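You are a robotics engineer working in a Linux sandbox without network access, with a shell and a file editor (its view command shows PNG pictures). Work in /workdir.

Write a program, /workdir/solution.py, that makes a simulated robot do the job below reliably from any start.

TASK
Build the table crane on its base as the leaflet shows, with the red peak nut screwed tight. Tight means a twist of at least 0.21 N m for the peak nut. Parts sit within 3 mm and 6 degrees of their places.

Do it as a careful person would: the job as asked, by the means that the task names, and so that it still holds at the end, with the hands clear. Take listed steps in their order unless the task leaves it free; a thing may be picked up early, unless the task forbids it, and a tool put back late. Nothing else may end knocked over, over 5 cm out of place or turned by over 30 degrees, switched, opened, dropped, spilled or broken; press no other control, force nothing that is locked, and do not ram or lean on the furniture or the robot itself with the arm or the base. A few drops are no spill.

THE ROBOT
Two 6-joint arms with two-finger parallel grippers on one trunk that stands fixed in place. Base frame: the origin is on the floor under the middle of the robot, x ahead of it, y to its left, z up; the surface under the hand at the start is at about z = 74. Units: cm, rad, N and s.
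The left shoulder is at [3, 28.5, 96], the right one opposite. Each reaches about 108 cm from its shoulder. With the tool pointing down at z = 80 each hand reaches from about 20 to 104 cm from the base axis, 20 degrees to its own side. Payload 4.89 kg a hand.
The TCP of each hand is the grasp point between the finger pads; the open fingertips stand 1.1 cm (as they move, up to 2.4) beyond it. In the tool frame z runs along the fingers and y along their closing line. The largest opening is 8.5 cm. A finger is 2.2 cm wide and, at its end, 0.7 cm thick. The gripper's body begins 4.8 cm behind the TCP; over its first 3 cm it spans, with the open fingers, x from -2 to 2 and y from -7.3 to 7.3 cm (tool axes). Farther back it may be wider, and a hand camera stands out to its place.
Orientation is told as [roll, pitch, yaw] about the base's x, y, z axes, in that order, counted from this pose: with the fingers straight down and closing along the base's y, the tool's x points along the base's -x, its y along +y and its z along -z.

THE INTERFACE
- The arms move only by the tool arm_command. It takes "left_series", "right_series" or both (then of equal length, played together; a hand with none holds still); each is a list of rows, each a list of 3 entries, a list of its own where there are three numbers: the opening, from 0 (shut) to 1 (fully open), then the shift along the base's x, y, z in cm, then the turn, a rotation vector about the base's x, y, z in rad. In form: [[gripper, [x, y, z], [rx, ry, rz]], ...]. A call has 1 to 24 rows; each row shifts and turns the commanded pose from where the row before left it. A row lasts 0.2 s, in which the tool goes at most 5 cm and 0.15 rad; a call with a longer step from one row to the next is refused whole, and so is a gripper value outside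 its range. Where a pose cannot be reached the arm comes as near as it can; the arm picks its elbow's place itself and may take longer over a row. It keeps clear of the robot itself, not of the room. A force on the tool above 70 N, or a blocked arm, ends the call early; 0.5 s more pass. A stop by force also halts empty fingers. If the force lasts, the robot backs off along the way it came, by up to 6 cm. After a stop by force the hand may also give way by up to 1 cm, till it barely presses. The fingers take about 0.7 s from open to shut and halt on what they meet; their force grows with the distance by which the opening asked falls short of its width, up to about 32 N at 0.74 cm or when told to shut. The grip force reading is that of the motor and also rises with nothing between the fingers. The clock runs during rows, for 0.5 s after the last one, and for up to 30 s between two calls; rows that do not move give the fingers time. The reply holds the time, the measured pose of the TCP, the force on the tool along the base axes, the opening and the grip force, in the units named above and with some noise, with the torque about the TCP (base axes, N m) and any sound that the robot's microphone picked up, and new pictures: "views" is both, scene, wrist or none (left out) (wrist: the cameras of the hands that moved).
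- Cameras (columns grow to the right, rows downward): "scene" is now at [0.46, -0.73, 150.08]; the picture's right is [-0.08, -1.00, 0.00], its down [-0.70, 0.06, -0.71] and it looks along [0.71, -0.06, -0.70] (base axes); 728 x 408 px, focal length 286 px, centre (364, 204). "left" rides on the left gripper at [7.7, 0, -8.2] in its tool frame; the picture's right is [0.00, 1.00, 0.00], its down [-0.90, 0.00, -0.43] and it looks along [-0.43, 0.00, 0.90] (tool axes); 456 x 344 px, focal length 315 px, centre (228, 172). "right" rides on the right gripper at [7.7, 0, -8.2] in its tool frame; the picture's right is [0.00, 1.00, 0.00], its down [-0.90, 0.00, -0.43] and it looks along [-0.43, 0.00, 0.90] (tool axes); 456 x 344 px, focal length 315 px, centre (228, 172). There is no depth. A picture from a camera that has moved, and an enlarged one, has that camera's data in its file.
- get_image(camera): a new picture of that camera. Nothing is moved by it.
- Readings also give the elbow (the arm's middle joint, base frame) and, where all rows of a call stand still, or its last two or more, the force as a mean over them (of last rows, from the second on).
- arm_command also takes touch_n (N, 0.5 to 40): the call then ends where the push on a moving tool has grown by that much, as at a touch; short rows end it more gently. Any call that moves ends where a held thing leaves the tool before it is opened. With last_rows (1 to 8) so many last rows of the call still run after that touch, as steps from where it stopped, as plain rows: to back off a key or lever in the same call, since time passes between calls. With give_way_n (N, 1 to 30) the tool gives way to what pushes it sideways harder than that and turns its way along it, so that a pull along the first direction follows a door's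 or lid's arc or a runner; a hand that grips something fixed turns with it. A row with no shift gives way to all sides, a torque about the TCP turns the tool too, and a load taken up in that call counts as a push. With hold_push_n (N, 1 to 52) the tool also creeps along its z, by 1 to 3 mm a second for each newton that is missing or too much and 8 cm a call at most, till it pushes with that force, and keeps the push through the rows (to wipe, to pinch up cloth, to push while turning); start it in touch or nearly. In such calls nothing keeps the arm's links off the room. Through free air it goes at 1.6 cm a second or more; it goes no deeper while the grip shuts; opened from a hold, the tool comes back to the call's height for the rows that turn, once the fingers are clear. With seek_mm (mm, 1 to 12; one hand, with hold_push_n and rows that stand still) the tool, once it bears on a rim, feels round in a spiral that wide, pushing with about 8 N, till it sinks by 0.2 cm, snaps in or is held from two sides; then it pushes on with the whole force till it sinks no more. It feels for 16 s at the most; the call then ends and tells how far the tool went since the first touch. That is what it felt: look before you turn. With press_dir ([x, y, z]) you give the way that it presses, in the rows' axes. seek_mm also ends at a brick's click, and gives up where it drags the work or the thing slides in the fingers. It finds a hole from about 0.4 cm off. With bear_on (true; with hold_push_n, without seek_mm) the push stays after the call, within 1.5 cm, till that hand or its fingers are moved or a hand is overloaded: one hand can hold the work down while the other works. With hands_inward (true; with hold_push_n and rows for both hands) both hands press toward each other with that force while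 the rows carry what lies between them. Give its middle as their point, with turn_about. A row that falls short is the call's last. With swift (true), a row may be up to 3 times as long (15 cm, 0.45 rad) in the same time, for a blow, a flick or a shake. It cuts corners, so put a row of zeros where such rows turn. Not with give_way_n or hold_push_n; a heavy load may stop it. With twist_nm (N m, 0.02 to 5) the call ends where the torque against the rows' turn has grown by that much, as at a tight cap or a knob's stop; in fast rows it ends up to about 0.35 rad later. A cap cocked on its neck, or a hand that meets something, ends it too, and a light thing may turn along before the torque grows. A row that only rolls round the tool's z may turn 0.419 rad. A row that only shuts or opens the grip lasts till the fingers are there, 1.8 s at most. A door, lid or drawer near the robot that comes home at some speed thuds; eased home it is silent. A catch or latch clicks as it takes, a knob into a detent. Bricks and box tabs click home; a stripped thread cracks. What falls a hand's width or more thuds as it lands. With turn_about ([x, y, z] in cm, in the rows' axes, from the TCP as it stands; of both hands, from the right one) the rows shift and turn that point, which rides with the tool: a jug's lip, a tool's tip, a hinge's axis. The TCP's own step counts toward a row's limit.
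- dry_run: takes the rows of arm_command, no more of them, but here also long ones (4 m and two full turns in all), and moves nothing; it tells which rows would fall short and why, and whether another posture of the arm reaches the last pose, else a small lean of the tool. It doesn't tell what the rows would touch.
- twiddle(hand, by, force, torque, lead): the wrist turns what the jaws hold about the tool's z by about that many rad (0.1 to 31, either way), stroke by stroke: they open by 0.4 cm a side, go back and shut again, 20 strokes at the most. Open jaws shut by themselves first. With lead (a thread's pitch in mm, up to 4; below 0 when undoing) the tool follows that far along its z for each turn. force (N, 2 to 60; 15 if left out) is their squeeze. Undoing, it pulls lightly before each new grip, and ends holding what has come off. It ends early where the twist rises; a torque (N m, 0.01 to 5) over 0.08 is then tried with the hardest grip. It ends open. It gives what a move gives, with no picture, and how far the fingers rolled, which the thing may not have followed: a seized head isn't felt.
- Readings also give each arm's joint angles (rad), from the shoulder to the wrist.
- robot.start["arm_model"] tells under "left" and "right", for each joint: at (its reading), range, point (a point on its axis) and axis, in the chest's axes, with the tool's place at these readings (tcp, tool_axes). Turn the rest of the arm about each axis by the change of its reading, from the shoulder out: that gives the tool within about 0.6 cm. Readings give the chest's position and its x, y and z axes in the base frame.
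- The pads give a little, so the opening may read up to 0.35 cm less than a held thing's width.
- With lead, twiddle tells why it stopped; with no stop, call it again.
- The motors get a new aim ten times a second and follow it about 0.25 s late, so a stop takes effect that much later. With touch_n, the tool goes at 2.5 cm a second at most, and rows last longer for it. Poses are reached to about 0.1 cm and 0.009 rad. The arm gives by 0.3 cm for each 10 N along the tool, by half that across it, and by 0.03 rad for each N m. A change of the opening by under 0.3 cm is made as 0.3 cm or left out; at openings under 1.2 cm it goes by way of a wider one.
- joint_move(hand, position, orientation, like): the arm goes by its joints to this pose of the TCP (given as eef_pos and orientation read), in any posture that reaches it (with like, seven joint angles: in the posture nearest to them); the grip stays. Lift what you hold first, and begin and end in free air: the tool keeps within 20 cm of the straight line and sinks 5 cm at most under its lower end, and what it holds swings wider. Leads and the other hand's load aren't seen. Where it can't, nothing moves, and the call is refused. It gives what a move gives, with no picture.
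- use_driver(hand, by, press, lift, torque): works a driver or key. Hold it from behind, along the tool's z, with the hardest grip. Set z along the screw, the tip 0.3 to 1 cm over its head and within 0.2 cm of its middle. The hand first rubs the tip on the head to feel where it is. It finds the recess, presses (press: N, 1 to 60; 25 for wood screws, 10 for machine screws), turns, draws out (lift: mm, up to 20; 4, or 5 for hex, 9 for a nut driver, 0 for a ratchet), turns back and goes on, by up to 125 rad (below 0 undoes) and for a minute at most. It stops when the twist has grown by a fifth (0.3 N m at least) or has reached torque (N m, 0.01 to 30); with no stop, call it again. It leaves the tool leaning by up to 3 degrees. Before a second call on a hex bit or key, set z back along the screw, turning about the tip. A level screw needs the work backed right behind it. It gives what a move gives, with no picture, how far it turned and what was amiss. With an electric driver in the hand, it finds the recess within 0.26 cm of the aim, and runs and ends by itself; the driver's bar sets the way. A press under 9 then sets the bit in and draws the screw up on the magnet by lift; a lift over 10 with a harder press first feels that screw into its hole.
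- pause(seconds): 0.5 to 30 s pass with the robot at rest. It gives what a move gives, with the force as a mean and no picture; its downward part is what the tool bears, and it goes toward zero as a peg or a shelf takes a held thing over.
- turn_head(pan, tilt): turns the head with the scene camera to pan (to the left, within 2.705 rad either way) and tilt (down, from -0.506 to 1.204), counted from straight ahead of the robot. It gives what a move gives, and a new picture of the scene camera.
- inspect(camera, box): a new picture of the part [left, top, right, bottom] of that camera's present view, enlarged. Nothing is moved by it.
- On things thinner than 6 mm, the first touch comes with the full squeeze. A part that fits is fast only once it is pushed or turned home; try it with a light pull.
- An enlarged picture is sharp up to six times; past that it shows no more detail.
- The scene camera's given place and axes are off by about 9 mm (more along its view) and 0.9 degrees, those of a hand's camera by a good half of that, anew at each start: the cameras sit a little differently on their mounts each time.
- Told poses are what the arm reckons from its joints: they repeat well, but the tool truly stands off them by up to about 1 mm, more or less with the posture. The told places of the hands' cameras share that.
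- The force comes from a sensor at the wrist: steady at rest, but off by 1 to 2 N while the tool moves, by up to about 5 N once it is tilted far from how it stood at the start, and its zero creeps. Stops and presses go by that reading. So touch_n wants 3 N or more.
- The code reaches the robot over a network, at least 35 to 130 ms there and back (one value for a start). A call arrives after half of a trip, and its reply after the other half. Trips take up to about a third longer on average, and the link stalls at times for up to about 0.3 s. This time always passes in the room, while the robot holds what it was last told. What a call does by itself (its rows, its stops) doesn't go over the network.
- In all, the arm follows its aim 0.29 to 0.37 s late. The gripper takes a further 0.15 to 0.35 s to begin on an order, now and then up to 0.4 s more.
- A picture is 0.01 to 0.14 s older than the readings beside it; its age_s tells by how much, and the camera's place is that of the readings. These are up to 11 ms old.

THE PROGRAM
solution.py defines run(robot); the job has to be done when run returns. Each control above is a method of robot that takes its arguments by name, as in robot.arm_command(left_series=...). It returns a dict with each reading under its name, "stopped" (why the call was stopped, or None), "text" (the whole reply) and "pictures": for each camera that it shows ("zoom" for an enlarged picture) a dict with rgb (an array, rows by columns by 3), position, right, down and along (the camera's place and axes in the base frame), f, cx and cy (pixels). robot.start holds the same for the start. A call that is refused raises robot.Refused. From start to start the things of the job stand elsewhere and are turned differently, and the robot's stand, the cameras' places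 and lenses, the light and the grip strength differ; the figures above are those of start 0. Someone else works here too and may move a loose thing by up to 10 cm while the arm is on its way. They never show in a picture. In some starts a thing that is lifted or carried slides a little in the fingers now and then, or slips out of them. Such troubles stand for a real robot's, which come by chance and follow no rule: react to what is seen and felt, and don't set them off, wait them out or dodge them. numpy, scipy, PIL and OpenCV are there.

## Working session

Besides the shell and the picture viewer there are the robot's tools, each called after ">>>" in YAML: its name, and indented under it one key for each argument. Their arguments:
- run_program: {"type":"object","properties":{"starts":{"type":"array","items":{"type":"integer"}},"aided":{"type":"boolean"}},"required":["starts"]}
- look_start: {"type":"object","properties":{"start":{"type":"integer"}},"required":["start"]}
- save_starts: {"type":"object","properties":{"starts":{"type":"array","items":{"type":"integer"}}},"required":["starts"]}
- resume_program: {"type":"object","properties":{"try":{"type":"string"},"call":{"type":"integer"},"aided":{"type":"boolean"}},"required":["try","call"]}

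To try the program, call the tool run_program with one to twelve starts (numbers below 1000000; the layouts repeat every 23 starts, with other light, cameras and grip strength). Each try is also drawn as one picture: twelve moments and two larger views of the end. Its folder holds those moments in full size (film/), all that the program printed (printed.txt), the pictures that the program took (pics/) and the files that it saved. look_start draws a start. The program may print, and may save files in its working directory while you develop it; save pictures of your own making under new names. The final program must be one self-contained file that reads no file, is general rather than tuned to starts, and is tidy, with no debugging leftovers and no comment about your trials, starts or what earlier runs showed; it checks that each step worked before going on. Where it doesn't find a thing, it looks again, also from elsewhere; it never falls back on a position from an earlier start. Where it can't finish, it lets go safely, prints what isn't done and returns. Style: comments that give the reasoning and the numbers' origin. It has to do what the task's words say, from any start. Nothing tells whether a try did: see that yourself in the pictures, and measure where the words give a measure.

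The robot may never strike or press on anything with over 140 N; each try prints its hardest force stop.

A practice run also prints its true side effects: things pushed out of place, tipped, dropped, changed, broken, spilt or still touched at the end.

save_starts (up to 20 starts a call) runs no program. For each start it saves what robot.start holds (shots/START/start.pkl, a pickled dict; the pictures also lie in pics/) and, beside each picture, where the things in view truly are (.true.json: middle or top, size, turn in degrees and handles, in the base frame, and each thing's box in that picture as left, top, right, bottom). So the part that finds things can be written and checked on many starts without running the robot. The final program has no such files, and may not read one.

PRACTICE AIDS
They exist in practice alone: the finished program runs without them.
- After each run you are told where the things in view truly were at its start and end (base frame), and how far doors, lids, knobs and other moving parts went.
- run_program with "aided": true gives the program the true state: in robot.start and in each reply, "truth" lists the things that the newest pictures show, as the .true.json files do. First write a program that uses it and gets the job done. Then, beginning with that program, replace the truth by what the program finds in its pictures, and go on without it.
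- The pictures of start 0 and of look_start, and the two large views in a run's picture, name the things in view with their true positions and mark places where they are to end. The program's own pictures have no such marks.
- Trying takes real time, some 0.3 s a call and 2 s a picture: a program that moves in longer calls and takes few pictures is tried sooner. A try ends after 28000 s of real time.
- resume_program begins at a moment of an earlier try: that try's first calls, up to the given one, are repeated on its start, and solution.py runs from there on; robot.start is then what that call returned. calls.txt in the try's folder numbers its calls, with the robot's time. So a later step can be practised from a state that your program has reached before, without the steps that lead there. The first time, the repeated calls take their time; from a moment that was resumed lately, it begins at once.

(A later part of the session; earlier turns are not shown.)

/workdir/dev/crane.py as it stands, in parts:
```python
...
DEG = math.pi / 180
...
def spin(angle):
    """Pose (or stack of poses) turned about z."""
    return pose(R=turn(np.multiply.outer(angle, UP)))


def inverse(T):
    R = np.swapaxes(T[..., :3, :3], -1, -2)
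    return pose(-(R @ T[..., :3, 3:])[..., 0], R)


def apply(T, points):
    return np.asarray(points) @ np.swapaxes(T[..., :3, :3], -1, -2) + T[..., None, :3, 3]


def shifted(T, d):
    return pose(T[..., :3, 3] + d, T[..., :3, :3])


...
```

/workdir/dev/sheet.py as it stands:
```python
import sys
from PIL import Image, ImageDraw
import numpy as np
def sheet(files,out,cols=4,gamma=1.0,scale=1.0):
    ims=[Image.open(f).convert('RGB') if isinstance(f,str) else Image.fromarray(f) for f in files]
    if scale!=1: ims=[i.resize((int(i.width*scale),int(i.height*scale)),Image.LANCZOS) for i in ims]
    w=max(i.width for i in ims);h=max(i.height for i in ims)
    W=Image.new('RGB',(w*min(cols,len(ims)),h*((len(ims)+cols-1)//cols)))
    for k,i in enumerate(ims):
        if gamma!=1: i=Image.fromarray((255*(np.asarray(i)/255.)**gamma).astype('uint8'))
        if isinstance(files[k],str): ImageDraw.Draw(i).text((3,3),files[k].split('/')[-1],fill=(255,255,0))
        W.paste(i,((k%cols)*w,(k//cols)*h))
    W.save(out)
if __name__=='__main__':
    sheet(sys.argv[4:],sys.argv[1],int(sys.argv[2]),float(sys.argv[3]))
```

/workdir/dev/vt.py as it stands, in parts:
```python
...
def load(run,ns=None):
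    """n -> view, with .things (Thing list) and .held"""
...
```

```bash
cd /workdir/dev && cat > fe2.py <<'E'
from vt import *
import glob,os
for d in sorted(glob.glob('/workdir/runs/0[23][0-9]_*')):
    if not os.path.exists(d+'/rec.pkl'): continue
    run=d.split('/')[-1]+'/'
    try:
        L=[r['truth'] for name,k,r,tag in rec.load(run) if name=='get_image' and r.get('truth')][-2:]
        X=L[0]+L[1]; g=lambda n:[x for x in X if x['name']==n][-1]
        b,j,dk,c=g('crane base'),g('crane jib'),g('slewing deck'),g('crane cab')
        B=shifted(spin(b['yaw']*DEG),np.r_[b['centre'][:2],0]); w=lambda a:(a+180)%360-180
        if c['centre'][2]>90: print(run,'jib',w(j['yaw']-b['yaw']),'deck',w(dk['yaw']-b['yaw']),'cab',(apply(inverse(B),np.array([c['centre']]))[0,:2]-(0,-3.9)).round(2))
    except Exception as e: pass
E
timeout 500 python fe2.py; grep -h twist /workdir/runs/0[23]*/notes.txt | cut -c1-100 | head -60
```

```text
020_start12/ jib -1.0 deck 0.0 cab [ 0.09 -0.11]
020_start14/ jib -1.0 deck 1.0 cab [-0.07  0.1 ]
020_start15/ jib 0.0 deck -1.0 cab [-0.08 -0.02]
020_start16/ jib 0.0 deck 0.0 cab [ 0.02 -0.03]
020_start7/ jib 0.0 deck -1.0 cab [-0.1 -0. ]
020_start9/ jib 1.0 deck 1.0 cab [ 0.04 -0.08]
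022_start17/ jib 0.0 deck 0.0 cab [ 0. -0.]
022_start23/ jib 0.0 deck -1.0 cab [-0.03 -0.01]
022_start26/ jib -1.0 deck 1.0 cab [0.03 0.07]
022_start27/ jib 0.0 deck 0.0 cab [0.01 0.05]
022_start33/ jib 0.0 deck 2.0 cab [ 0.06 -0.02]
022_start41/ jib -1.0 deck 0.0 cab [-0.04 -0.01]
022_start42/ jib 0.0 deck -1.0 cab [-0.07  0.1 ]
026_start46/ jib 0.0 deck 0.0 cab [-0.03 -0.01]
026_start48/ jib 0.0 deck 1.0 cab [ 0.05 -0.05]
026_start49/ jib -1.0 deck 1.0 cab [0.03 0.07]
026_start50/ jib -1.0 deck 0.0 cab [-0.03 -0.08]
026_start51/ jib -1.0 deck -1.0 cab [-0.04 -0.  ]
026_start52/ jib 1.0 deck 4.0 cab [ 0.2 -0. ]
026_start53/ jib 0.0 deck 0.0 cab [ 0.1 -0. ]
027_start54/ jib 0.0 deck 0.0 cab [-0.14  0.  ]
027_start55/ jib 0.0 deck 1.0 cab [-0.03  0.04]
027_start56/ jib 0.0 deck 0.0 cab [ 0.06 -0.02]
027_start57/ jib -1.0 deck 3.0 cab [ 0.11 -0.01]
027_start58/ jib 0.0 deck 1.0 cab [ 0.1  -0.01]
027_start59/ jib 0.0 deck 2.0 cab [0.14 0.  ]
028_start60/ jib 0.0 deck -1.0 cab [-0.06 -0.  ]
028_start61/ jib 0.0 deck 2.0 cab [ 0.22 -0.06]
028_start62/ jib 0.0 deck 0.0 cab [-0.08 -0.02]
028_start63/ jib 0.0 deck 0.0 cab [ 0. -0.]
028_start64/ jib 1.0 deck 1.0 cab [-0.07  0.1 ]
028_start65/ jib 0.0 deck 1.0 cab [0.14 0.  ]
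028_start69/ jib 0.0 deck 0.0 cab [-0.03 -0.01]
031_start20/ jib 0.0 deck 2.0 cab [0.2 0.1]
031_start43/ jib 0.0 deck 0.0 cab [-0.03  0.1 ]
031_start44/ jib 0.0 deck 0.0 cab [0.05 0.11]
031_start45/ jib 0.0 deck 1.0 cab [ 0.08 -0.06]
031_start76/ jib 0.0 deck 0.0 cab [-0.  -0.1]
031_start77/ jib 1.0 deck 2.0 cab [ 0.06 -0.1 ]
032_start72/ jib -1.0 deck 0.0 cab [ 0.01 -0.94]
215   600 1246 twiddle the twist at the wrist rose to the torque asked  1.94 -0.12 [-0.01 0.01 0.02]
220   607 1256 twist -4.60 [0.07 0.01 20.06] [0.09 0.33 -4.60]
231   627 1296 twist -0.12 [0.09 0.02 20.05] [0.56 0.14 -0.13]
362   861 1815 twist 0.11 [0.02 -0.09 20.08] [0.82 -0.06 0.11]
251   686 1412 twiddle the twist at the wrist rose to the torque asked  2.39 -0.19 [0.03 -0.02 -0.01
256   693 1423 twist -5.32 [0.06 -0.09 20.22] [0.07 -0.19 -5.32]
267   711 1460 twist 0.22 [-0.10 -0.11 20.15] [-0.39 -0.27 0.22]
446  1060 2098 twist -0.25 [-0.12 -0.05 20.09] [-0.69 0.20 -0.24]
225   647 1380 twiddle the twist at the wrist rose to the torque asked  2.43 -0.12 [0.07 0.02 0.00] 
230   654 1391 twist -2.05 [0.03 -0.00 20.13] [0.52 -0.02 -2.05]
241   672 1426 twist -0.17 [0.05 0.05 20.11] [0.63 0.05 -0.17]
357   875 1832 twist -0.25 [-0.01 0.06 20.09] [1.33 -0.20 -0.25]
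228   653 1317 twiddle the twist at the wrist rose to the torque asked  2.36 -0.06 [-0.06 0.09 -0.04
233   659 1327 twist -4.11 [0.00 0.01 20.04] [0.40 -0.04 -4.11]
244   677 1366 twist -0.11 [0.00 0.01 20.07] [0.10 0.17 -0.11]
342   855 1718 twist -0.06 [-0.04 -0.03 20.09] [-0.43 -0.12 -0.06]
202   599 1258 twiddle the twist at the wrist rose to the torque asked  1.92 -0.16 [-0.01 -0.07 0.02
207   607 1269 twist -3.45 [0.03 -0.01 20.15] [0.26 0.15 -3.45]
218   626 1307 twist -0.07 [0.01 0.09 20.07] [0.33 -0.02 -0.07]
320   823 1701 twist 0.20 [-0.00 0.08 20.10] [0.70 -0.07 0.21]
268   741 1467 twiddle the twist at the wrist rose to the torque asked  1.99 -0.11 [0.08 0.06 -0.02]
273   748 1479 twist -3.68 [-0.05 -0.01 20.07] [-0.32 0.24 -3.68]
284   767 1513 twist -0.12 [-0.10 -0.06 20.09] [-0.28 0.26 -0.12]
424  1036 2051 twist 1.70 [-0.05 -0.08 20.05] [0.03 -0.20 1.70]
435  1054 2087 twist 0.28 [-0.09 -0.07 20.05] [-0.36 -0.21 0.28]
207   583 1161 twiddle the twist at the wrist rose to the torque asked  2.29 -0.12 [-0.01 0.03 -0.01
212   589 1170 twist -4.67 [-0.02 -0.09 20.13] [-0.11 -0.03 -4.67]
223   606 1199 twist 0.22 [-0.00 -0.12 20.11] [0.02 -0.04 0.22]
321   780 1509 twist 0.51 [-0.08 0.04 20.11] [0.37 -0.10 0.51]
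218   632 1307 twiddle the twist at the wrist rose to the torque asked  2.65 -0.08 [-0.05 0.01 0.04]
223   638 1316 twist -4.77 [0.03 -0.04 20.10] [0.02 0.17 -4.77]
234   656 1348 twist 0.23 [-0.00 -0.07 20.09] [0.20 0.08 0.23]
352   870 1747 twist -0.28 [0.03 0.01 20.08] [0.29 -0.22 -0.28]
237   653 1194 twiddle the twist at the wrist rose to the torque asked  1.85 -0.10 [0.05 0.20 -0.01]
242   660 1206 twist -6.54 [0.01 -0.00 20.08] [0.61 0.08 -6.54]
253   679 1243 twist -0.26 [0.02 0.02 20.05] [0.42 0.11 -0.26]
359   875 1598 twist -0.43 [-0.03 0.01 20.08] [0.16 -0.17 -0.43]
228   718 1354 twiddle the twist at the wrist rose to the torque asked  2.39 -0.15 [0.00 -0.07 0.00]
233   724 1363 twist -5.15 [-0.01 -0.02 20.16] [-0.50 0.26 -5.15]
244   744 1400 twist -0.18 [0.10 0.05 20.06] [-0.22 -0.09 -0.18]
343   933 1711 twist 0.31 [0.11 0.05 20.04] [-0.14 -0.25 0.31]
246   701 1377 twiddle the twist at the wrist rose to the torque asked  2.13 -0.17 [0.01 0.00 -0.01]
251   707 1387 twist -4.17 [0.12 0.06 20.23] [-0.82 -0.23 -4.17]
262   725 1419 twist -0.79 [0.09 -0.05 20.22] [-0.41 -0.28 -0.79]
407  1012 1939 twist -0.93 [-0.04 -0.03 20.10] [-0.16 0.02 -0.93]
418  1030 1970 twist -0.09 [-0.03 -0.03 20.07] [-0.05 0.09 -0.09]
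220   641 1256 twiddle the twist at the wrist rose to the torque asked  1.96 -0.06 [0.01 0.08 -0.01]
225   648 1265 twist -4.28 [-0.06 -0.03 20.07] [0.43 0.54 -4.28]
236   667 1294 twist -0.03 [0.01 0.01 20.04] [0.36 0.24 -0.03]
366   925 1734 twist 0.05 [-0.07 0.05 20.06] [0.74 -0.09 0.05]
206   583 1256 twiddle the twist at the wrist rose to the torque asked  1.80 -0.16 [-0.10 0.01 0.04]
211   590 1267 twist -3.32 [0.01 -0.06 20.13] [-0.19 0.04 -3.32]
222   609 1302 twist 0.37 [0.02 0.03 20.08] [-0.10 0.10 0.37]
361   848 1821 twist 0.09 [-0.10 0.13 20.06] [1.22 -0.16 0.09]
205   610 1068 twiddle the twist at the wrist rose to the torque asked  1.92 -0.13 [0.13 -0.22 0.01]
210   616 1079 twist -4.94 [-0.00 -0.04 20.14] [0.07 0.06 -4.94]
221   636 1115 twist 0.17 [-0.03 -0.04 20.12] [0.11 0.02 0.17]
343   860 1559 twist -0.16 [-0.03 -0.02 20.06] [0.11 -0.17 -0.16]
303   829 1560 twiddle the twist at the wrist rose to the torque asked  2.23 -0.02 [-0.01 -0.03 -0.0
308   836 1571 twist -5.23 [0.02 -0.01 20.05] [0.50 0.10 -5.24]
```

>>> run_program:
  starts: [92,93,94,95,99,100,106,114]

```text
start 92: the program ran to its end; ended at 2791 s after 1320 calls; force stops 0; side effects: none; picture: runs/039_start92/film.png
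truly, at the start (base frame, cm): crane base middle [71.7, -6.9, 75.9], turned -32.0 degrees; ballast slab middle [76.1, 21.4, 74.8], turned -87.0 degrees; ballast slab middle [91.1, 39.0, 74.8], turned -142.0 degrees; ballast slab middle [84.6, 10.0, 74.8], turned 160.0 degrees; ballast slab middle [79.3, 35.0, 74.8], turned -56.0 degrees; mast section middle [63.5, -26.7, 77.3], turned 41.0 degrees; mast section middle [72.3, -49.2, 77.3], turned 93.0 degrees; mast section middle [72.2, -37.6, 77.3], turned 93.0 degrees; slewing deck middle [93.6, -32.5, 76.7], turned 175.0 degrees; crane jib middle [95.3, -7.2, 75.1], turned -91.0 degrees; crane cab middle [85.0, -43.3, 75.5], turned -146.0 degrees; counterweight middle [68.9, 37.3, 75.5], turned 163.0 degrees; counterweight middle [66.9, 9.3, 75.5], turned -44.0 degrees; crane winch middle [62.9, 19.5, 75.5], turned -180.0 degrees; hook block middle [87.4, -20.0, 74.9], turned -170.0 degrees; peak nut middle [81.5, -23.4, 75.3], turned 10.0 degrees
truly, at the end (base frame, cm): crane base middle [71.7, -6.9, 75.9], turned -32.0 degrees; ballast slab middle [76.6, -10.1, 75.8], turned -32.0 degrees; ballast slab middle [76.7, -10.0, 77.4], turned -32.0 degrees; ballast slab middle [66.8, -3.8, 77.4], turned 148.0 degrees; ballast slab middle [66.8, -3.9, 75.8], turned -32.0 degrees; mast section middle [71.7, -6.9, 78.9], turned 57.0 degrees; mast section middle [71.7, -6.9, 89.7], turned 146.0 degrees; mast section middle [71.7, -6.9, 84.3], turned 146.0 degrees; slewing deck middle [71.0, -8.0, 94.5], turned -34.0 degrees; crane jib middle [74.7, -8.9, 95.2], turned -35.0 degrees; crane cab middle [69.1, -26.1, 75.4], turned 90.0 degrees; counterweight middle [68.9, 37.3, 75.5], turned 163.0 degrees; counterweight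 middle [66.9, 9.3, 75.5], turned -44.0 degrees; crane winch middle [67.0, -3.7, 96.0], turned 145.0 degrees; hook block middle [87.4, -20.0, 74.9], turned -170.0 degrees; peak nut middle [71.7, -6.9, 98.5], turned 120.0 degrees
Step 11: the winch is no longer where it was.
Step 12: the cab is not as wide between the fingers as it should be.
Step 12: the cab does not go in.
Step 12: the cab does not go in.
Step 12: the cab does not go in.
Step 12: the cab does not go in.
Step 12: the cab does not go in.
Step 12: the cab does not go in.
Step 12: the cab does not go in.
Step 12: the cab does not go in.
Step 12: the cab does not go in.
Step 12: the cab does not go in.
Step 12: the cab does not go in.
Gave up: step 12 went wrong too often. Not built in: cab, hook, counterweight, counterweight. The nut is tight.

start 93: the program ran to its end; ended at 1134 s after 437 calls; force stops 0; side effects: none; picture: runs/039_start93/film.png
truly, at the start (base frame, cm): crane base middle [82.5, -6.6, 75.9], turned -79.0 degrees; ballast slab middle [73.8, 12.8, 74.8], turned -109.0 degrees; ballast slab middle [64.0, 34.2, 74.8], turned -38.0 degrees; ballast slab middle [67.2, -19.8, 74.8], turned 77.0 degrees; ballast slab middle [63.9, 21.6, 74.8], turned 157.0 degrees; mast section middle [65.8, -33.4, 77.3], turned 51.0 degrees; mast section middle [87.6, -47.7, 77.3], turned 172.0 degrees; mast section middle [75.9, -46.2, 77.3], turned -88.0 degrees; slewing deck middle [63.2, -3.9, 76.7], turned 156.0 degrees; crane jib middle [96.8, -8.1, 75.1], turned 94.0 degrees; crane cab middle [87.5, -30.5, 75.5], turned -102.0 degrees; counterweight middle [86.0, 16.3, 75.5], turned -92.0 degrees; counterweight middle [88.7, 6.1, 75.5], turned 165.0 degrees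; crane winch middle [79.8, 20.2, 75.5], turned 71.0 degrees; hook block middle [88.7, -23.9, 74.9], turned -127.0 degrees; peak nut middle [76.8, -29.3, 75.3], turned 114.0 degrees
truly, at the end (base frame, cm): crane base middle [82.5, -6.6, 75.9], turned -79.0 degrees; ballast slab middle [83.7, -12.3, 77.4], turned -79.0 degrees; ballast slab middle [81.4, -0.9, 77.4], turned -79.0 degrees; ballast slab middle [83.7, -12.3, 75.8], turned 101.0 degrees; ballast slab middle [81.4, -0.8, 75.8], turned 101.0 degrees; mast section middle [82.5, -6.5, 89.7], turned 100.0 degrees; mast section middle [82.5, -6.6, 78.9], turned -170.0 degrees; mast section middle [82.5, -6.5, 84.3], turned -80.0 degrees; slewing deck middle [81.2, -6.7, 94.5], turned -80.0 degrees; crane jib middle [83.2, -10.0, 95.2], turned -79.0 degrees; crane cab middle [78.7, -7.2, 95.6], turned -80.0 degrees; counterweight middle [80.8, 2.4, 96.0], turned -79.0 degrees; counterweight middle [80.4, 4.1, 96.0], turned 101.0 degrees; crane winch middle [81.4, -0.8, 96.0], turned -79.0 degrees; hook block middle [85.8, -23.6, 93.4], turned 180.0 degrees; peak nut middle [82.5, -6.5, 98.5], turned 166.0 degrees
Step 8: it is not clear how the deck sits in the fingers.
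Step 12: the cab is not as wide between the fingers as it should be.
The crane is built and its nut is tight.

start 94: the program ran to its end; ended at 976 s after 381 calls; force stops 0; side effects: none; picture: runs/039_start94/film.png
truly, at the start (base frame, cm): crane base middle [81.1, -1.2, 75.9], turned -82.0 degrees; ballast slab middle [83.3, 14.9, 74.8], turned 164.0 degrees; ballast slab middle [80.9, 28.6, 74.8], turned 4.0 degrees; ballast slab middle [63.8, -13.0, 74.8], turned -26.0 degrees; ballast slab middle [67.1, -2.7, 74.8], turned 66.0 degrees; mast section middle [78.4, -36.7, 77.3], turned 9.0 degrees; mast section middle [67.6, -26.8, 77.3], turned 164.0 degrees; mast section middle [76.6, -29.2, 77.3], turned 31.0 degrees; slewing deck middle [82.0, -16.4, 76.7], turned 9.0 degrees; crane jib middle [92.8, -7.4, 75.1], turned -92.0 degrees; crane cab middle [87.1, -25.3, 75.5], turned -66.0 degrees; counterweight middle [93.7, 16.8, 75.5], turned -78.0 degrees; counterweight middle [100.0, 16.2, 75.5], turned -132.0 degrees; crane winch middle [74.4, 15.4, 75.5], turned 63.0 degrees; hook block middle [91.7, -41.1, 74.9], turned 170.0 degrees; peak nut middle [65.9, -35.9, 75.3], turned -36.0 degrees
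truly, at the end (base frame, cm): crane base middle [81.1, -1.2, 75.9], turned -82.0 degrees; ballast slab middle [81.9, -7.0, 77.4], turned 98.0 degrees; ballast slab middle [80.2, 4.6, 77.4], turned 98.0 degrees; ballast slab middle [80.3, 4.6, 75.8], turned -82.0 degrees; ballast slab middle [81.9, -6.9, 75.8], turned 98.0 degrees; mast section middle [81.1, -1.2, 78.9], turned 7.0 degrees; mast section middle [81.1, -1.2, 84.3], turned -173.0 degrees; mast section middle [81.1, -1.2, 89.7], turned 8.0 degrees; slewing deck middle [79.7, -1.4, 94.5], turned -82.0 degrees; crane jib middle [81.6, -4.8, 95.2], turned -82.0 degrees; crane cab middle [77.2, -1.8, 95.6], turned -83.0 degrees; counterweight middle [79.8, 7.6, 96.0], turned -81.0 degrees; counterweight middle [79.5, 9.4, 96.0], turned -82.0 degrees; crane winch middle [80.3, 4.4, 96.0], turned -82.0 degrees; hook block middle [83.6, -18.6, 93.4], turned 179.0 degrees; peak nut middle [81.1, -1.2, 98.5], turned 164.0 degrees
The crane is built and its nut is tight.

start 95: the program ran to its end; ended at 1057 s after 416 calls; force stops 0; side effects: none; picture: runs/039_start95/film.png
truly, at the start (base frame, cm): crane base middle [82.6, -3.9, 75.9], turned -83.0 degrees; ballast slab middle [64.8, 30.0, 74.8], turned -73.0 degrees; ballast slab middle [65.1, 21.8, 74.8], turned -86.0 degrees; ballast slab middle [80.0, 27.5, 74.8], turned 68.0 degrees; ballast slab middle [74.1, 12.3, 74.8], turned 173.0 degrees; mast section middle [84.1, -40.3, 77.3], turned -36.0 degrees; mast section middle [93.5, -19.0, 77.3], turned 95.0 degrees; mast section middle [74.4, -39.5, 77.3], turned -142.0 degrees; slewing deck middle [71.1, -24.3, 76.7], turned 141.0 degrees; crane jib middle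 [98.3, 10.4, 75.1], turned 91.0 degrees; crane cab middle [85.9, -19.2, 75.5], turned 130.0 degrees; counterweight middle [94.9, 32.9, 75.5], turned 131.0 degrees; counterweight middle [83.0, 12.6, 75.5], turned -44.0 degrees; crane winch middle [89.4, 28.1, 75.5], turned 40.0 degrees; hook block middle [68.0, 2.3, 74.9], turned -2.0 degrees; peak nut middle [66.7, -36.7, 75.3], turned 25.0 degrees
truly, at the end (base frame, cm): crane base middle [82.6, -3.9, 75.9], turned -83.0 degrees; ballast slab middle [81.9, 1.8, 75.8], turned -83.0 degrees; ballast slab middle [83.3, -9.6, 75.8], turned -83.0 degrees; ballast slab middle [81.9, 1.8, 77.4], turned 97.0 degrees; ballast slab middle [83.3, -9.7, 77.4], turned 97.0 degrees; mast section middle [82.6, -3.9, 78.9], turned 6.0 degrees; mast section middle [82.6, -3.9, 89.7], turned 97.0 degrees; mast section middle [82.6, -3.9, 84.3], turned -84.0 degrees; slewing deck middle [81.3, -4.0, 94.5], turned -83.0 degrees; crane jib middle [83.0, -7.4, 95.2], turned -83.0 degrees; crane cab middle [78.7, -4.3, 95.6], turned 97.0 degrees; counterweight middle [81.6, 5.1, 96.0], turned 97.0 degrees; counterweight middle [81.3, 6.9, 96.0], turned -84.0 degrees; crane winch middle [81.9, 1.9, 96.0], turned -83.0 degrees; hook block middle [84.7, -21.2, 93.4], turned -162.0 degrees; peak nut middle [82.6, -3.8, 98.5], turned -14.0 degrees
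Step 4: the slab has left the fingers.
Step 7: the mast has left the fingers.
The crane is built and its nut is tight.

start 99: the program ran to its end; ended at 986 s after 369 calls; force stops 0; side effects: none; picture: runs/039_start99/film.png
truly, at the start (base frame, cm): crane base middle [78.5, -7.5, 75.9], turned -90.0 degrees; ballast slab middle [65.2, -2.8, 74.8], turned -38.0 degrees; ballast slab middle [79.9, 9.0, 74.8], turned -137.0 degrees; ballast slab middle [82.8, 23.8, 74.8], turned 102.0 degrees; ballast slab middle [68.4, 8.4, 74.8], turned -19.0 degrees; mast section middle [63.6, -47.8, 77.3], turned -106.0 degrees; mast section middle [92.2, -38.9, 77.3], turned 99.0 degrees; mast section middle [84.7, -22.1, 77.3], turned -37.0 degrees; slewing deck middle [67.7, -28.6, 76.7], turned 86.0 degrees; crane jib middle [93.0, -5.9, 75.1], turned 94.0 degrees; crane cab middle [78.8, -53.3, 75.5], turned -105.0 degrees; counterweight middle [76.1, 30.3, 75.5], turned 24.0 degrees; counterweight middle [94.0, 16.5, 75.5], turned -79.0 degrees; crane winch middle [85.0, 30.8, 75.5], turned -141.0 degrees; hook block middle [68.6, -12.1, 74.9], turned -41.0 degrees; peak nut middle [67.5, -20.7, 75.3], turned -146.0 degrees
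truly, at the end (base frame, cm): crane base middle [78.5, -7.5, 75.9], turned -90.0 degrees; ballast slab middle [78.5, -13.3, 75.8], turned -90.0 degrees; ballast slab middle [78.5, -1.7, 77.4], turned -90.0 degrees; ballast slab middle [78.6, -1.7, 75.8], turned 90.0 degrees; ballast slab middle [78.5, -13.3, 77.4], turned -90.0 degrees; mast section middle [78.5, -7.5, 78.9], turned -91.0 degrees; mast section middle [78.5, -7.6, 84.3], turned 89.0 degrees; mast section middle [78.5, -7.6, 89.7], turned 0.0 degrees; slewing deck middle [77.2, -7.6, 94.5], turned -90.0 degrees; crane jib middle [78.5, -11.2, 95.2], turned -90.0 degrees; crane cab middle [74.6, -7.6, 95.6], turned -90.0 degrees; counterweight middle [78.6, 1.3, 96.0], turned -90.0 degrees; counterweight middle [78.6, 3.2, 96.0], turned 90.0 degrees; crane winch middle [78.5, -1.9, 96.0], turned 90.0 degrees; hook block middle [78.5, -25.1, 93.4], turned -169.0 degrees; peak nut middle [78.5, -7.6, 98.5], turned -154.0 degrees
The crane is built and its nut is tight.

start 100: the program ran to its end; ended at 1003 s after 373 calls; force stops 0; side effects: none; picture: runs/039_start100/film.png
truly, at the start (base frame, cm): crane base middle [80.7, 4.0, 75.9], turned -178.0 degrees; ballast slab middle [65.7, 33.9, 74.8], turned 16.0 degrees; ballast slab middle [65.8, -2.8, 74.8], turned 145.0 degrees; ballast slab middle [63.1, 18.7, 74.8], turned -155.0 degrees; ballast slab middle [66.1, 52.1, 74.8], turned 144.0 degrees; mast section middle [82.5, -15.3, 77.3], turned 178.0 degrees; mast section middle [100.6, -14.9, 77.3], turned 161.0 degrees; mast section middle [77.2, -35.2, 77.3], turned -151.0 degrees; slewing deck middle [71.1, -14.0, 76.7], turned -81.0 degrees; crane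 jib middle [93.1, 12.8, 75.1], turned -91.0 degrees; crane cab middle [75.4, -22.6, 75.5], turned 25.0 degrees; counterweight middle [76.5, 31.4, 75.5], turned 9.0 degrees; counterweight middle [77.1, 37.3, 75.5], turned 17.0 degrees; crane winch middle [88.4, 34.7, 75.5], turned 4.0 degrees; hook block middle [95.1, -27.7, 74.9], turned 11.0 degrees; peak nut middle [90.0, -13.1, 75.3], turned -43.0 degrees
truly, at the end (base frame, cm): crane base middle [80.7, 4.0, 75.9], turned -178.0 degrees; ballast slab middle [86.5, 4.2, 77.4], turned 2.0 degrees; ballast slab middle [74.9, 3.8, 75.8], turned -177.0 degrees; ballast slab middle [74.9, 3.8, 77.4], turned -178.0 degrees; ballast slab middle [86.5, 4.2, 75.8], turned 2.0 degrees; mast section middle [80.7, 4.0, 78.9], turned -178.0 degrees; mast section middle [80.7, 4.1, 89.7], turned -177.0 degrees; mast section middle [80.7, 4.0, 84.3], turned -178.0 degrees; slewing deck middle [80.7, 5.4, 94.5], turned -177.0 degrees; crane jib middle [77.2, 3.9, 95.2], turned -178.0 degrees; crane cab middle [80.6, 7.9, 95.6], turned 3.0 degrees; counterweight middle [89.7, 4.4, 96.0], turned 2.0 degrees; counterweight middle [91.5, 4.5, 96.0], turned 2.0 degrees; crane winch middle [86.5, 4.3, 96.0], turned 2.0 degrees; hook block middle [63.3, 3.4, 93.4], turned 103.0 degrees; peak nut middle [80.8, 4.0, 98.5], turned 130.0 degrees
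The crane is built and its nut is tight.

start 106: the program ran to its end; ended at 1069 s after 410 calls; force stops 0; side effects: none; picture: runs/039_start106/film.png
truly, at the start (base frame, cm): crane base middle [79.9, 10.7, 75.9], turned 178.0 degrees; ballast slab middle [78.1, 43.3, 74.8], turned -130.0 degrees; ballast slab middle [74.2, 23.5, 74.8], turned 54.0 degrees; ballast slab middle [89.6, 39.0, 74.8], turned -43.0 degrees; ballast slab middle [73.8, 31.3, 74.8], turned -88.0 degrees; mast section middle [87.3, -6.2, 77.3], turned -12.0 degrees; mast section middle [91.3, -28.4, 77.3], turned 175.0 degrees; mast section middle [79.7, -31.4, 77.3], turned -180.0 degrees; slewing deck middle [73.7, -14.5, 76.7], turned -48.0 degrees; crane jib middle [99.1, 8.0, 75.1], turned 93.0 degrees; crane cab middle [98.1, -17.4, 75.5], turned 39.0 degrees; counterweight middle [66.2, 26.7, 75.5], turned 146.0 degrees; counterweight middle [85.0, 23.6, 75.5], turned -40.0 degrees; crane winch middle [68.2, 45.8, 75.5], turned -153.0 degrees; hook block middle [64.0, 4.2, 74.9], turned -42.0 degrees; peak nut middle [67.2, -30.4, 75.3], turned 158.0 degrees
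truly, at the end (base frame, cm): crane base middle [79.9, 10.7, 75.9], turned 178.0 degrees; ballast slab middle [85.6, 10.4, 77.4], turned 178.0 degrees; ballast slab middle [85.6, 10.4, 75.8], turned -2.0 degrees; ballast slab middle [74.1, 10.9, 77.4], turned 177.0 degrees; ballast slab middle [74.1, 10.9, 75.8], turned 177.0 degrees; mast section middle [79.9, 10.7, 89.7], turned -2.0 degrees; mast section middle [79.9, 10.7, 84.3], turned 177.0 degrees; mast section middle [79.9, 10.7, 78.9], turned 177.0 degrees; slewing deck middle [79.9, 12.0, 94.5], turned 178.0 degrees; crane jib middle [76.3, 10.8, 95.2], turned 177.0 degrees; crane cab middle [80.0, 14.6, 95.6], turned 178.0 degrees; counterweight middle [90.6, 10.2, 96.0], turned 177.0 degrees; counterweight middle [88.8, 10.2, 96.0], turned -2.0 degrees; crane winch middle [85.6, 10.4, 96.0], turned 177.0 degrees; hook block middle [62.4, 11.5, 93.4], turned 76.0 degrees; peak nut middle [79.9, 10.7, 98.5], turned -4.0 degrees
Step 4: the slab is not as wide between the fingers as it should be.
Step 9: the deck is not where it was.
The crane is built and its nut is tight.

start 114: the program ran to its end; ended at 1361 s after 528 calls; force stops 0; side effects: none; picture: runs/039_start114/film.png
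truly, at the start (base frame, cm): crane base middle [72.7, -30.3, 75.9], turned -171.0 degrees; ballast slab middle [74.2, -14.4, 74.8], turned -167.0 degrees; ballast slab middle [76.2, 16.5, 74.8], turned 85.0 degrees; ballast slab middle [64.1, 12.7, 74.8], turned -107.0 degrees; ballast slab middle [73.7, 0.2, 74.8], turned -126.0 degrees; mast section middle [73.4, -48.0, 77.3], turned -27.0 degrees; mast section middle [63.0, -12.8, 77.3], turned 112.0 degrees; mast section middle [89.5, -24.0, 77.3], turned -16.0 degrees; slewing deck middle [91.3, -46.3, 76.7], turned -76.0 degrees; crane jib middle [93.1, -2.6, 75.1], turned -110.0 degrees; crane cab middle [64.8, -42.5, 75.5], turned -50.0 degrees; counterweight middle [78.6, 7.4, 75.5], turned 165.0 degrees; counterweight middle [68.1, 20.2, 75.5], turned 131.0 degrees; crane winch middle [92.9, 19.2, 75.5], turned 20.0 degrees; hook block middle [81.7, -17.7, 74.9], turned -7.0 degrees; peak nut middle [60.2, -34.3, 75.3], turned -176.0 degrees
truly, at the end (base frame, cm): crane base middle [72.7, -30.3, 75.9], turned -171.0 degrees; ballast slab middle [67.0, -31.3, 77.4], turned -170.0 degrees; ballast slab middle [78.4, -29.4, 77.4], turned 9.0 degrees; ballast slab middle [67.0, -31.2, 75.8], turned -170.0 degrees; ballast slab middle [78.5, -29.4, 75.8], turned -171.0 degrees; mast section middle [72.7, -30.3, 84.3], turned 9.0 degrees; mast section middle [72.7, -30.3, 78.9], turned 99.0 degrees; mast section middle [72.7, -30.3, 89.7], turned -81.0 degrees; slewing deck middle [72.5, -28.9, 94.5], turned -170.0 degrees; crane jib middle [69.2, -30.8, 95.2], turned -171.0 degrees; crane cab middle [72.1, -26.4, 95.6], turned -170.0 degrees; counterweight middle [83.4, -28.6, 96.0], turned -170.0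 degrees; counterweight middle [81.7, -28.9, 96.0], turned -171.0 degrees; crane winch middle [78.5, -29.4, 96.0], turned 9.0 degrees; hook block middle [55.5, -33.0, 93.4], turned 95.0 degrees; peak nut middle [72.8, -30.3, 98.5], turned 69.0 degrees
Step 7: the mast is no longer where it was.
Step 8: the deck has left the fingers.
Step 8: it is not clear how the deck sits in the fingers.
Step 11: the winch has left the fingers.
Step 15: the counterweight has left the fingers.
The crane is built and its nut is tight.
```

```bash
cd /workdir; P=runs/039_start92/pics; ls $P | grep png | awk -F_ '$1+0>=255 && $1+0<=400' | sort -n | tr '\n' ' '; F=$(ls $P | grep png | awk -F_ '$1+0>=275' | sort -n | head -24 | sed "s#^#$P/#"); python dev/sheet.py /tmp/a92.png 4 0.9 $F; sed -n 190,216p src/b_kit.py; grep -n "lookalikes" src/*.py
```

```text
260_left.png 264_left.png 268_left.png 272_left.png 275_left.png 279_left.png 281_left.png 285_left.png 293_left.png 295_left.png 298_left.png 306_left.png 309_left.png 312_left.png 315_left.png 317_left.png 319_left.png 321_left.png 324_left.png 328_left.png 333_left.png 335_left.png 338_left.png 340_left.png 343_left.png 346_left.png 351_right.png 358_right.png 360_right.png 363_right.png 367_right.png 371_right.png 376_right.png 380_right.png 382_right.png 384_right.png 387_right.png 391_right.png 393_right.png 396_right.png 400_right.png     nut.body(block(1.6, 3.6, .7, .7, .2), drawn=0, opaque=False)
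    nut.body(lathe((3.6, 1), (3.8, 1), (4.4, .2))).rim(0, .45, .45, .45, normal=-UP)
    nut.face(1, (0, 0, 1.05), (.3, 1.39, .55)).finish((0, 0, 1.7), (.98, 0, .18), -UP)

    hook = Shape('hook', 24, 'yellow', .1).body(lathe((0, 1.2), (1.5, 1.2), (1.6, 1.1)))
    hook.body(lathe((-.9, .55), (-.7, .75), (0, .75))).body(lathe((-2.6, .11), (-.9, .11)), colour='any')
    hook.body(lathe((-3.8, .35), (-3.6, .55), (-2.8, .55), (-2.6, .35)))
    hook.body(lathe((-5, .33), (-3.8, .5)), colour='any', drawn=0, opaque=False)
    hook.face(1, (0, 0, .95), (.3, 1.2, .53)).finish((0, 0, .1), (.98, 0, -.17), UP)

    winch = Shape('winch', 2, 'blue', .1).body([(0, 1.4, 1.2, .1)] + block(.1, 1.2, 1.5, 1.3, .2))
    for side in (-1.15, 1.15):
        winch.body(block(1.2, 2.9, 1.1, .15) + [(3, 1.02, .07, 0)], (0, side))
    winch.body(block(1.3, 2.8, .7, 1), colour='any', drawn=0)
    winch.face(1, (0, 0, 2.1), (1.1, 1.3, .9)).face(0, (0, 0, .65), (1.5, 1.1, .55), .3)
    winch.finish((0, 0, 1.3), -UP, y, (.97, 0, .23), UP)

    cab = Shape('cab', 2, 'white', .1).body(block(0, 2.89, 1.5, 1.4, .25) + [(3, 1.39, 1.29, .14)])
    cab.rim(0, .75, .75, .15, normal=-UP)
    for side in (1, -1):
        cab.mark(outline(1.03, .56, 0, 1.5 * side)[:, [2, 0, 1]] + 2.01 * UP, side * x)
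        cab.mark(outline(1.13, .56, 0, 1.4 * side)[:, [0, 2, 1]] + 2.01 * UP, side * y)
    cab.face(0, (0, 0, 1.9), (1.5, 1.15, 1)).face(1, (0, 0, 1.9), (1.25, 1.4, 1)).finish((0, 0, 1.5), -UP, x, y, UP)

    weight = Shape('counterweight', 2, 'stone', .1)
    weight.body([(0, .52, 1.32, .05)] + block(.08, 2.92, .6, 1.4, .1) + [(3, .52, 1.32, .05)])
    weight.face(1, (0, 0, 2), (.5, 1.4, .9)).face(0, (0, 0, 2), (.6, 1.3, .9), .2)
src/b_kit.py:112:        low, high, self.lookalikes = corners.min(0), corners.max(0), [np.eye(4)]
src/b_kit.py:115:            new = all(apart(self.likest(T, other), other)[1] > .1 for other in self.lookalikes)
src/b_kit.py:117:                self.lookalikes.append(T)
src/h_search.py:296:    return max([(score, T)] + [refined(T @ other) for other in shape.lookalikes[1:]], key=first)
src/j_build.py:125:        twins = [T for T in (thing.pose @ thing.shape.lookalikes)[1:]
```

```bash
cd /workdir; P=runs/039_start92/pics; F=$(ls $P | grep png | awk -F_ '$1+0>=346' | sort -n | head -20 | sed "s#^#$P/#"); python dev/sheet.py /tmp/a92.png 4 0.9 $F
```

```text
(no output)
```

View /tmp/a92.png

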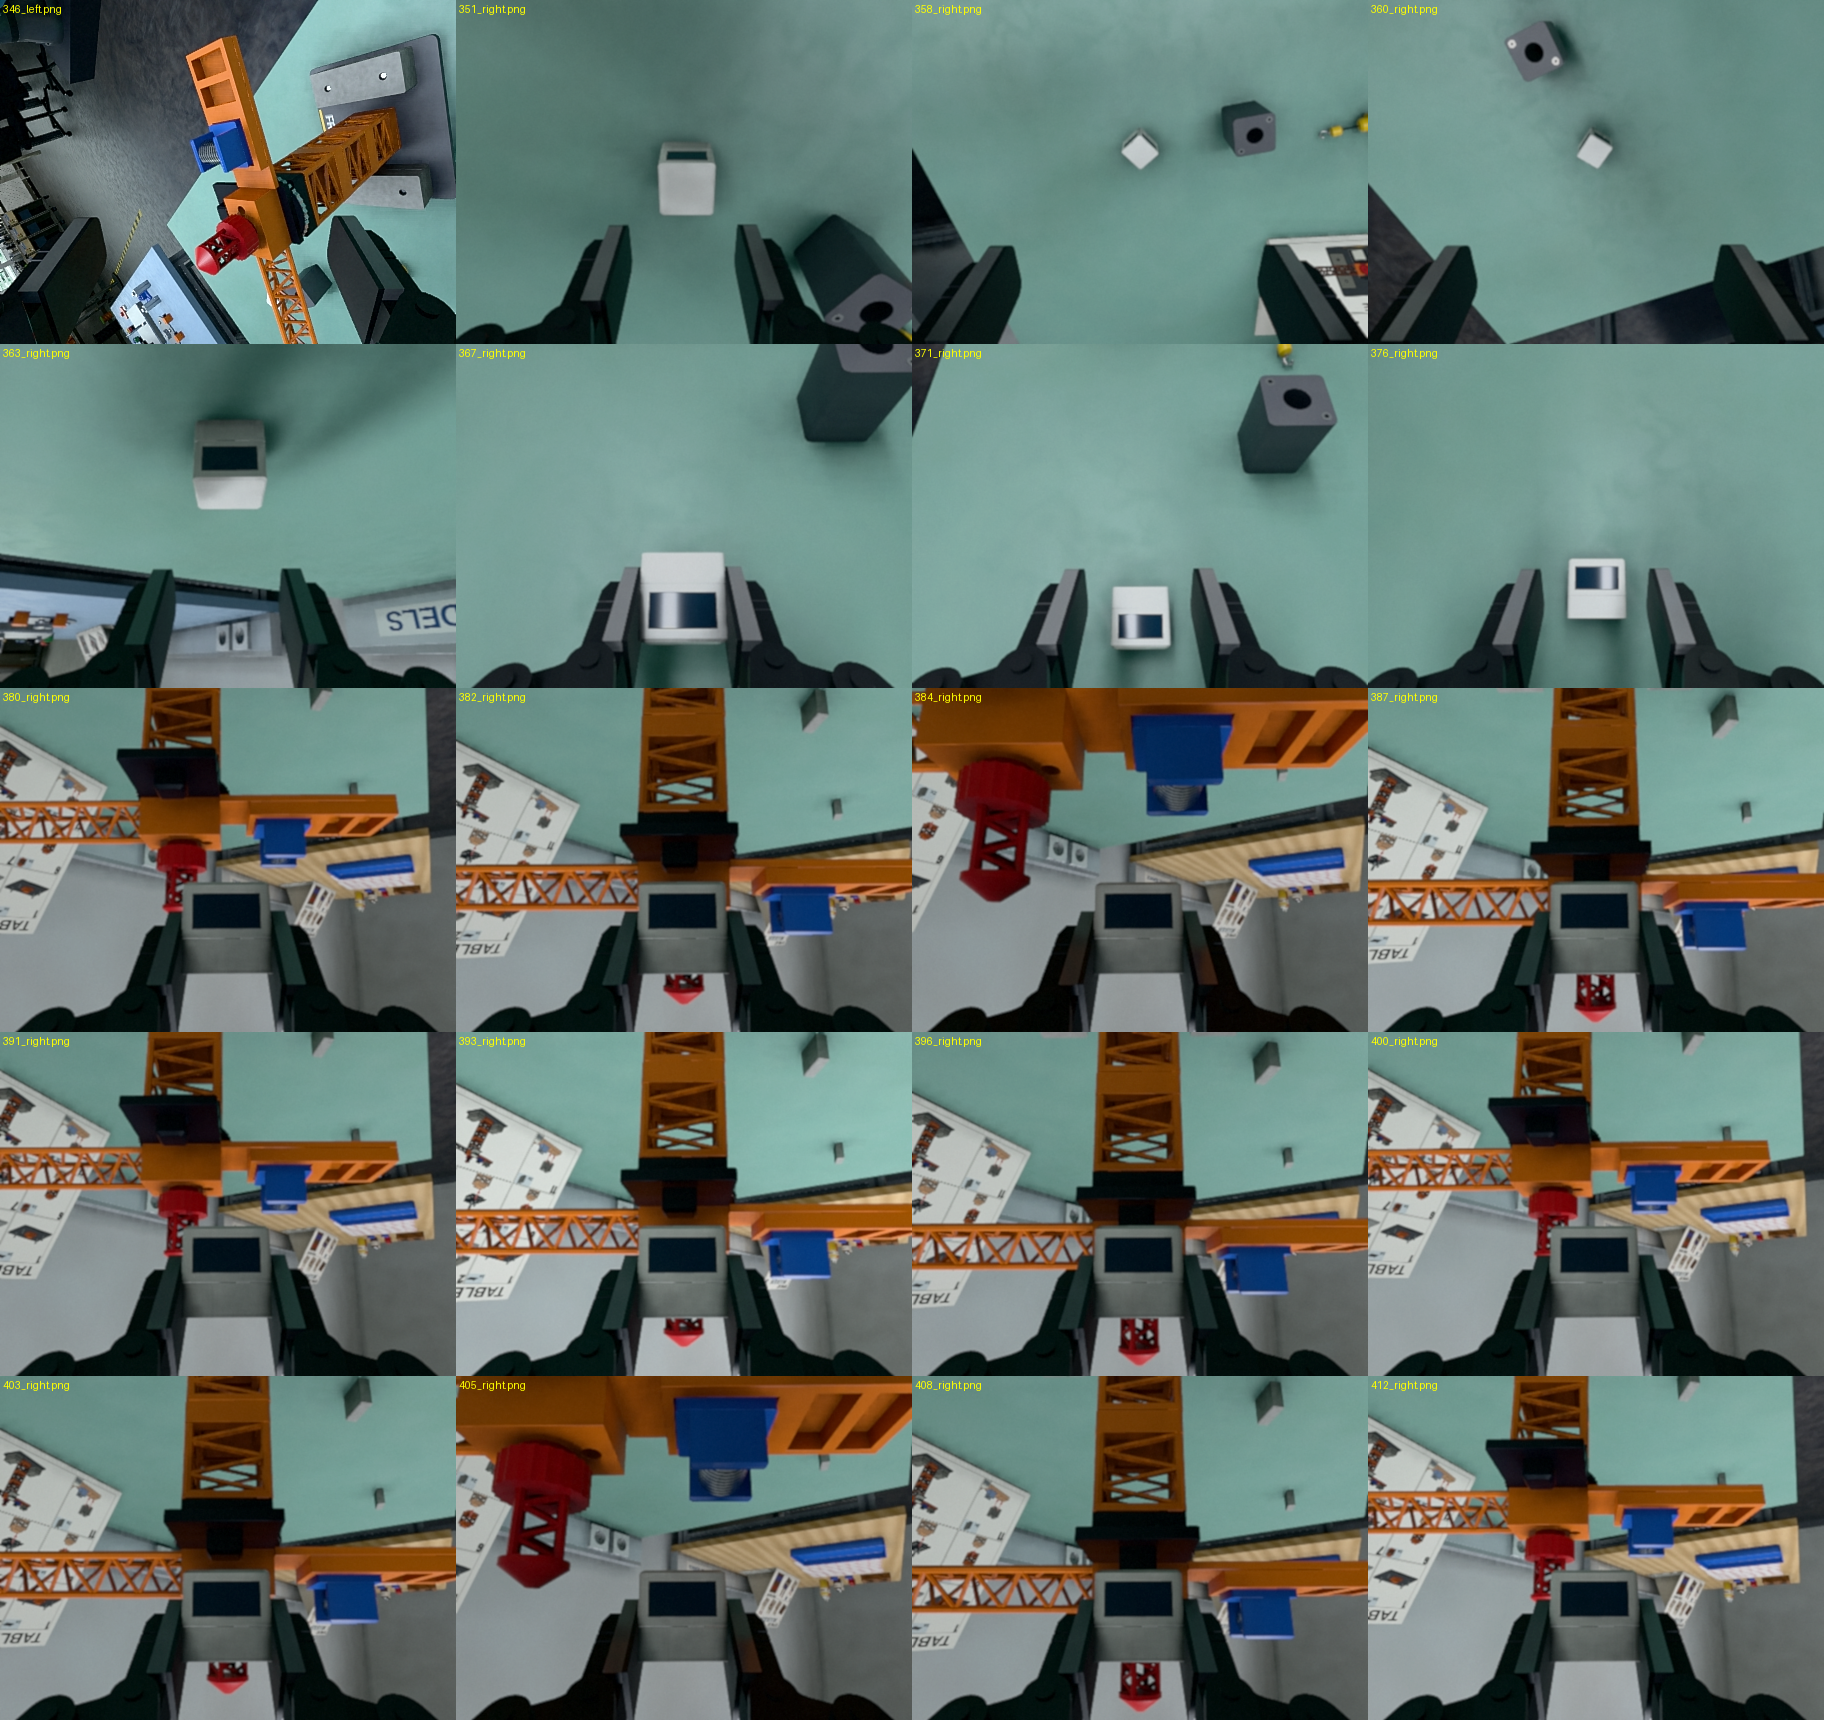

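```bash
cd /workdir; for d in runs/039_start* runs/038_start8[67]; do echo $d $(stat -c %y $d/solution.py | cut -c12-19) $(ls -tr --time-style=+%T -l $d/pics | awk 'NR==2{a=$6} END{print a,$6}') $(stat -c %y $d/film.png | cut -c12-19); done; sed -n 105,120p src/b_kit.py; sed -n 280,316p src/h_search.py; grep -n "class Trouble" -A32 src/a_head.py; grep -n "^def judge" -A28 src/*.py | cut -d- -f3-; cat dev/k72.py | head -30
```

```text
runs/039_start100 03:09:35 00:00:00 00:00:00 00:00:00
runs/039_start106 03:09:36 00:00:00 00:00:00 00:00:00
runs/039_start114 03:09:59 00:00:00 00:00:00 00:00:00
runs/039_start92 03:09:58 00:00:00 00:00:00 00:00:00
runs/039_start93 03:09:58 00:00:00 00:00:00 00:00:00
runs/039_start94 03:09:35 00:00:00 00:00:00 00:00:00
runs/039_start95 03:09:57 00:00:00 00:00:00 00:00:00
runs/039_start99 03:09:35 00:00:00 00:00:00 00:00:00
runs/038_start86 02:36:17 00:00:00 00:00:00 00:00:00
runs/038_start87 02:36:23 00:00:00 00:00:00 00:00:00
        corners = np.vstack([corners for corners, _ in self.pieces])
        self.corners = corners[ConvexHull(corners).vertices]
        self.middle = np.array(weight_at, float)
        self.radius = np.linalg.norm(self.corners - self.middle, axis=1).max()
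        if reversible:
            self.alike = np.concatenate([self.alike, turned_about(self.alike, self.middle, turn([math.pi, 0, 0]))])
        # Quarter and half turns that leave about the same outline, so that a rough search can't tell them apart.
        low, high, self.lookalikes = corners.min(0), corners.max(0), [np.eye(4)]
        for R in Rotation.create_group('O').as_matrix():
            T = turned_about(np.eye(4), (low + high) / 2, R)
            new = all(apart(self.likest(T, other), other)[1] > .1 for other in self.lookalikes)
            if new and np.allclose(np.abs(R) @ (high - low), high - low, rtol=.2):
                self.lookalikes.append(T)
        self.grips = list_grips(self)
        self.rests = np.array([self.lowered(down) for down in unit(downs)])
        self.downs = -(self.rests[:, None] @ self.alike)[..., 2, :3]
    """The score and best pose for a part that may lie any way at a spot.  unlikely(T) is taken off each pose's score."""
    chosen = best_sights(sights, np.r_[spot, floor + 1.2], 4)
    if not chosen:
        return 0, None

    def refined(T):
        T = fit(shape, T, chosen, LEANING, (.4, .25, .15, .1))
        return merit(shape, T, chosen) - unlikely(T), T

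    # The rough poses may be 15 degrees off.  The outline of the colour draws them in from farther than the edges would.
    reaches = np.array([1, .7, .5, .3]) * min(.3 * shape.radius + .4, 2.5)
    starts = [fit(shape, T, chosen, LEANING, reaches, by_colour=True)
              for T in rough_poses(shape, chosen, spot, floor, leanings(shape), 8)]
    score, T = max(map(refined, starts + rough_poses(shape, chosen, spot, floor, shape.rests, 3)), key=first, default=(0, None))
    if T is None:
        return 0, None
    return max([(score, T)] + [refined(T @ other) for other in shape.lookalikes[1:]], key=first)


def find_leaflet(sights, z):
    """The pose of the leaflet's foot, or None: the nearest straight edge of white that is far longer than any grey part."""
    paper = (vote(sights, 'paper', z) > .5).view(np.uint8)
    starts = CELLS[1:][paper[1:] > paper[:-1]]
    lines = []
    for angle in np.arange(-30, 31) * DEG:
        depth = starts @ [math.cos(angle), math.sin(angle)]
        lines += [starts[np.abs(depth - d) < .6] for d in np.unique((2 * depth).round()) / 2]
    lines = [points for points in lines if len(np.unique(points[:, 1])) > 44]
    if not lines:
        return None
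    nearest = min(points[:, 0].mean() for points in lines)
    points = max((points for points in lines if points[:, 0].mean() < nearest + 1.5), key=len)
    slope, offset = np.polyfit(points[:, 1], points[:, 0], 1)
    y = np.percentile(points[:, 1], [5, 95]).mean()
    return pose([offset + slope * y - .25, y, z], turn(-math.atan(slope) * UP) @ turn([0, 16 * DEG, 0]))


34:class Trouble(Exception):
35-    """A step went wrong; the text says how."""
36-    weight = 3    # how much of the patience with one step it uses up
37-
38-
39-class Changed(Trouble):
40-    """Something isn't where the plan has it."""
41-    weight = 1
42-
43-
44-class Dropped(Changed):
45-    def __init__(self, thing):
46-        super().__init__('the %s has left the fingers' % thing.shape.name)
47-        self.thing = thing
48-
49-
50-class Stuck(Trouble):
51-    """Trying again is unlikely to help."""
52-    weight = 15
53-
54-
55-def first(pair):
56-    return pair[0]
57-
58-
59-# ------------------------------------------------------------ rigid motions
60-
61-def unit(v):
62-    v = np.asarray(v, float)
63-    return v / np.maximum(np.linalg.norm(v, axis=-1, keepdims=True), 1e-12)
64-
65-
66-def length(v):
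src/h_search.py:47:def judge(shape, T, sights, expected=False, held=False):
    """How well the views bear out a part at T (0 to 1), and how many whole views of it that rests on.

    Its edges have to show, and its colour has to stand out from what is round it.  A part that is expected there,
    in the hand or on the crane, often has its like behind it, so it only has to show its colour.
    """
    sums, edges, seen = {}, np.zeros(2), 0.
    for sight in sights:
        view = sight.view
        marks = Marks(sight, shape, T).match(.1)
        if marks.shown < .1:
            continue
        seen += marks.shown
        edges += marks.lengths @ (marks.strength * ramp(np.abs(marks.offsets), 2, 1)), marks.lengths.sum()
        outlines = [view.project(apply(T, corners))[0] for corners, _ in shape.pieces]
        depth = view.project(apply(T, shape.middle[None]))[1][0]
        band = max(2, round(.35 * view.f / max(depth, 5)))
        low, high = np.clip([np.vstack(outlines).min(0) - band, np.vstack(outlines).max(0) + band + 2], 0, view.size).astype(int)
        pixels = np.dstack(np.meshgrid(np.arange(low[0], high[0]), np.arange(low[1], high[1])))
        for colour, *areas in stencils(shape, [o - low for o in outlines], high - low, band):
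            likeness, shown = sight.evidence(colour, pixels, depth - .5)
            if expected:
                likeness = sample(view.colours['held stone' if held and colour == 'stone' else colour], pixels) * areas[0]
                shown = sample(sight.front, pixels) > depth - .5
            sums[colour] = sums.get(colour, 0) + np.array([[likeness[a & shown].sum(), (a & shown).sum()] for a in areas])
    contrasts = [np.subtract(*(s[:, 0] / (s[:, 1] + 1))) for s in sums.values() if s[0, 1] > 15]
    if not contrasts:
        return 0., 0.
    return math.sqrt(max(np.mean(contrasts), 0) * edges[0] / (edges[1] + 1)), seen
from vt import *
import json
class FR: start=pickle.load(open('/workdir/shots/72/start.pkl','rb'))
h=Hand(FR,'left')
def tool(n):
    j=json.load(open('/workdir/runs/029_start72/pics/%d_left.json'%n))
    return pose(j['position'],Rotation.from_matrix(np.array([j[k] for k in('right','down','along')]).T).as_matrix())@inverse(h.mount)
A,B=tool(436),tool(438)
w=truth.world(K,3); w.insets=CELLS[...,0]-57; w.spots=grid(np.arange(62,92,2.),np.arange(-44,45,2.))
base=w.crane[0]; base.pose=shifted(spin(-83*DEG),[81.3,-4,74])
fixed=[t for t in w.things if t.shape.name in('leaflet','stand')]
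w.crane=w.foreseen()[:15]; w.things=w.crane+fixed+[Thing(K['counterweight'],shifted(spin(-44*DEG),[83,12.6,74]))]
```

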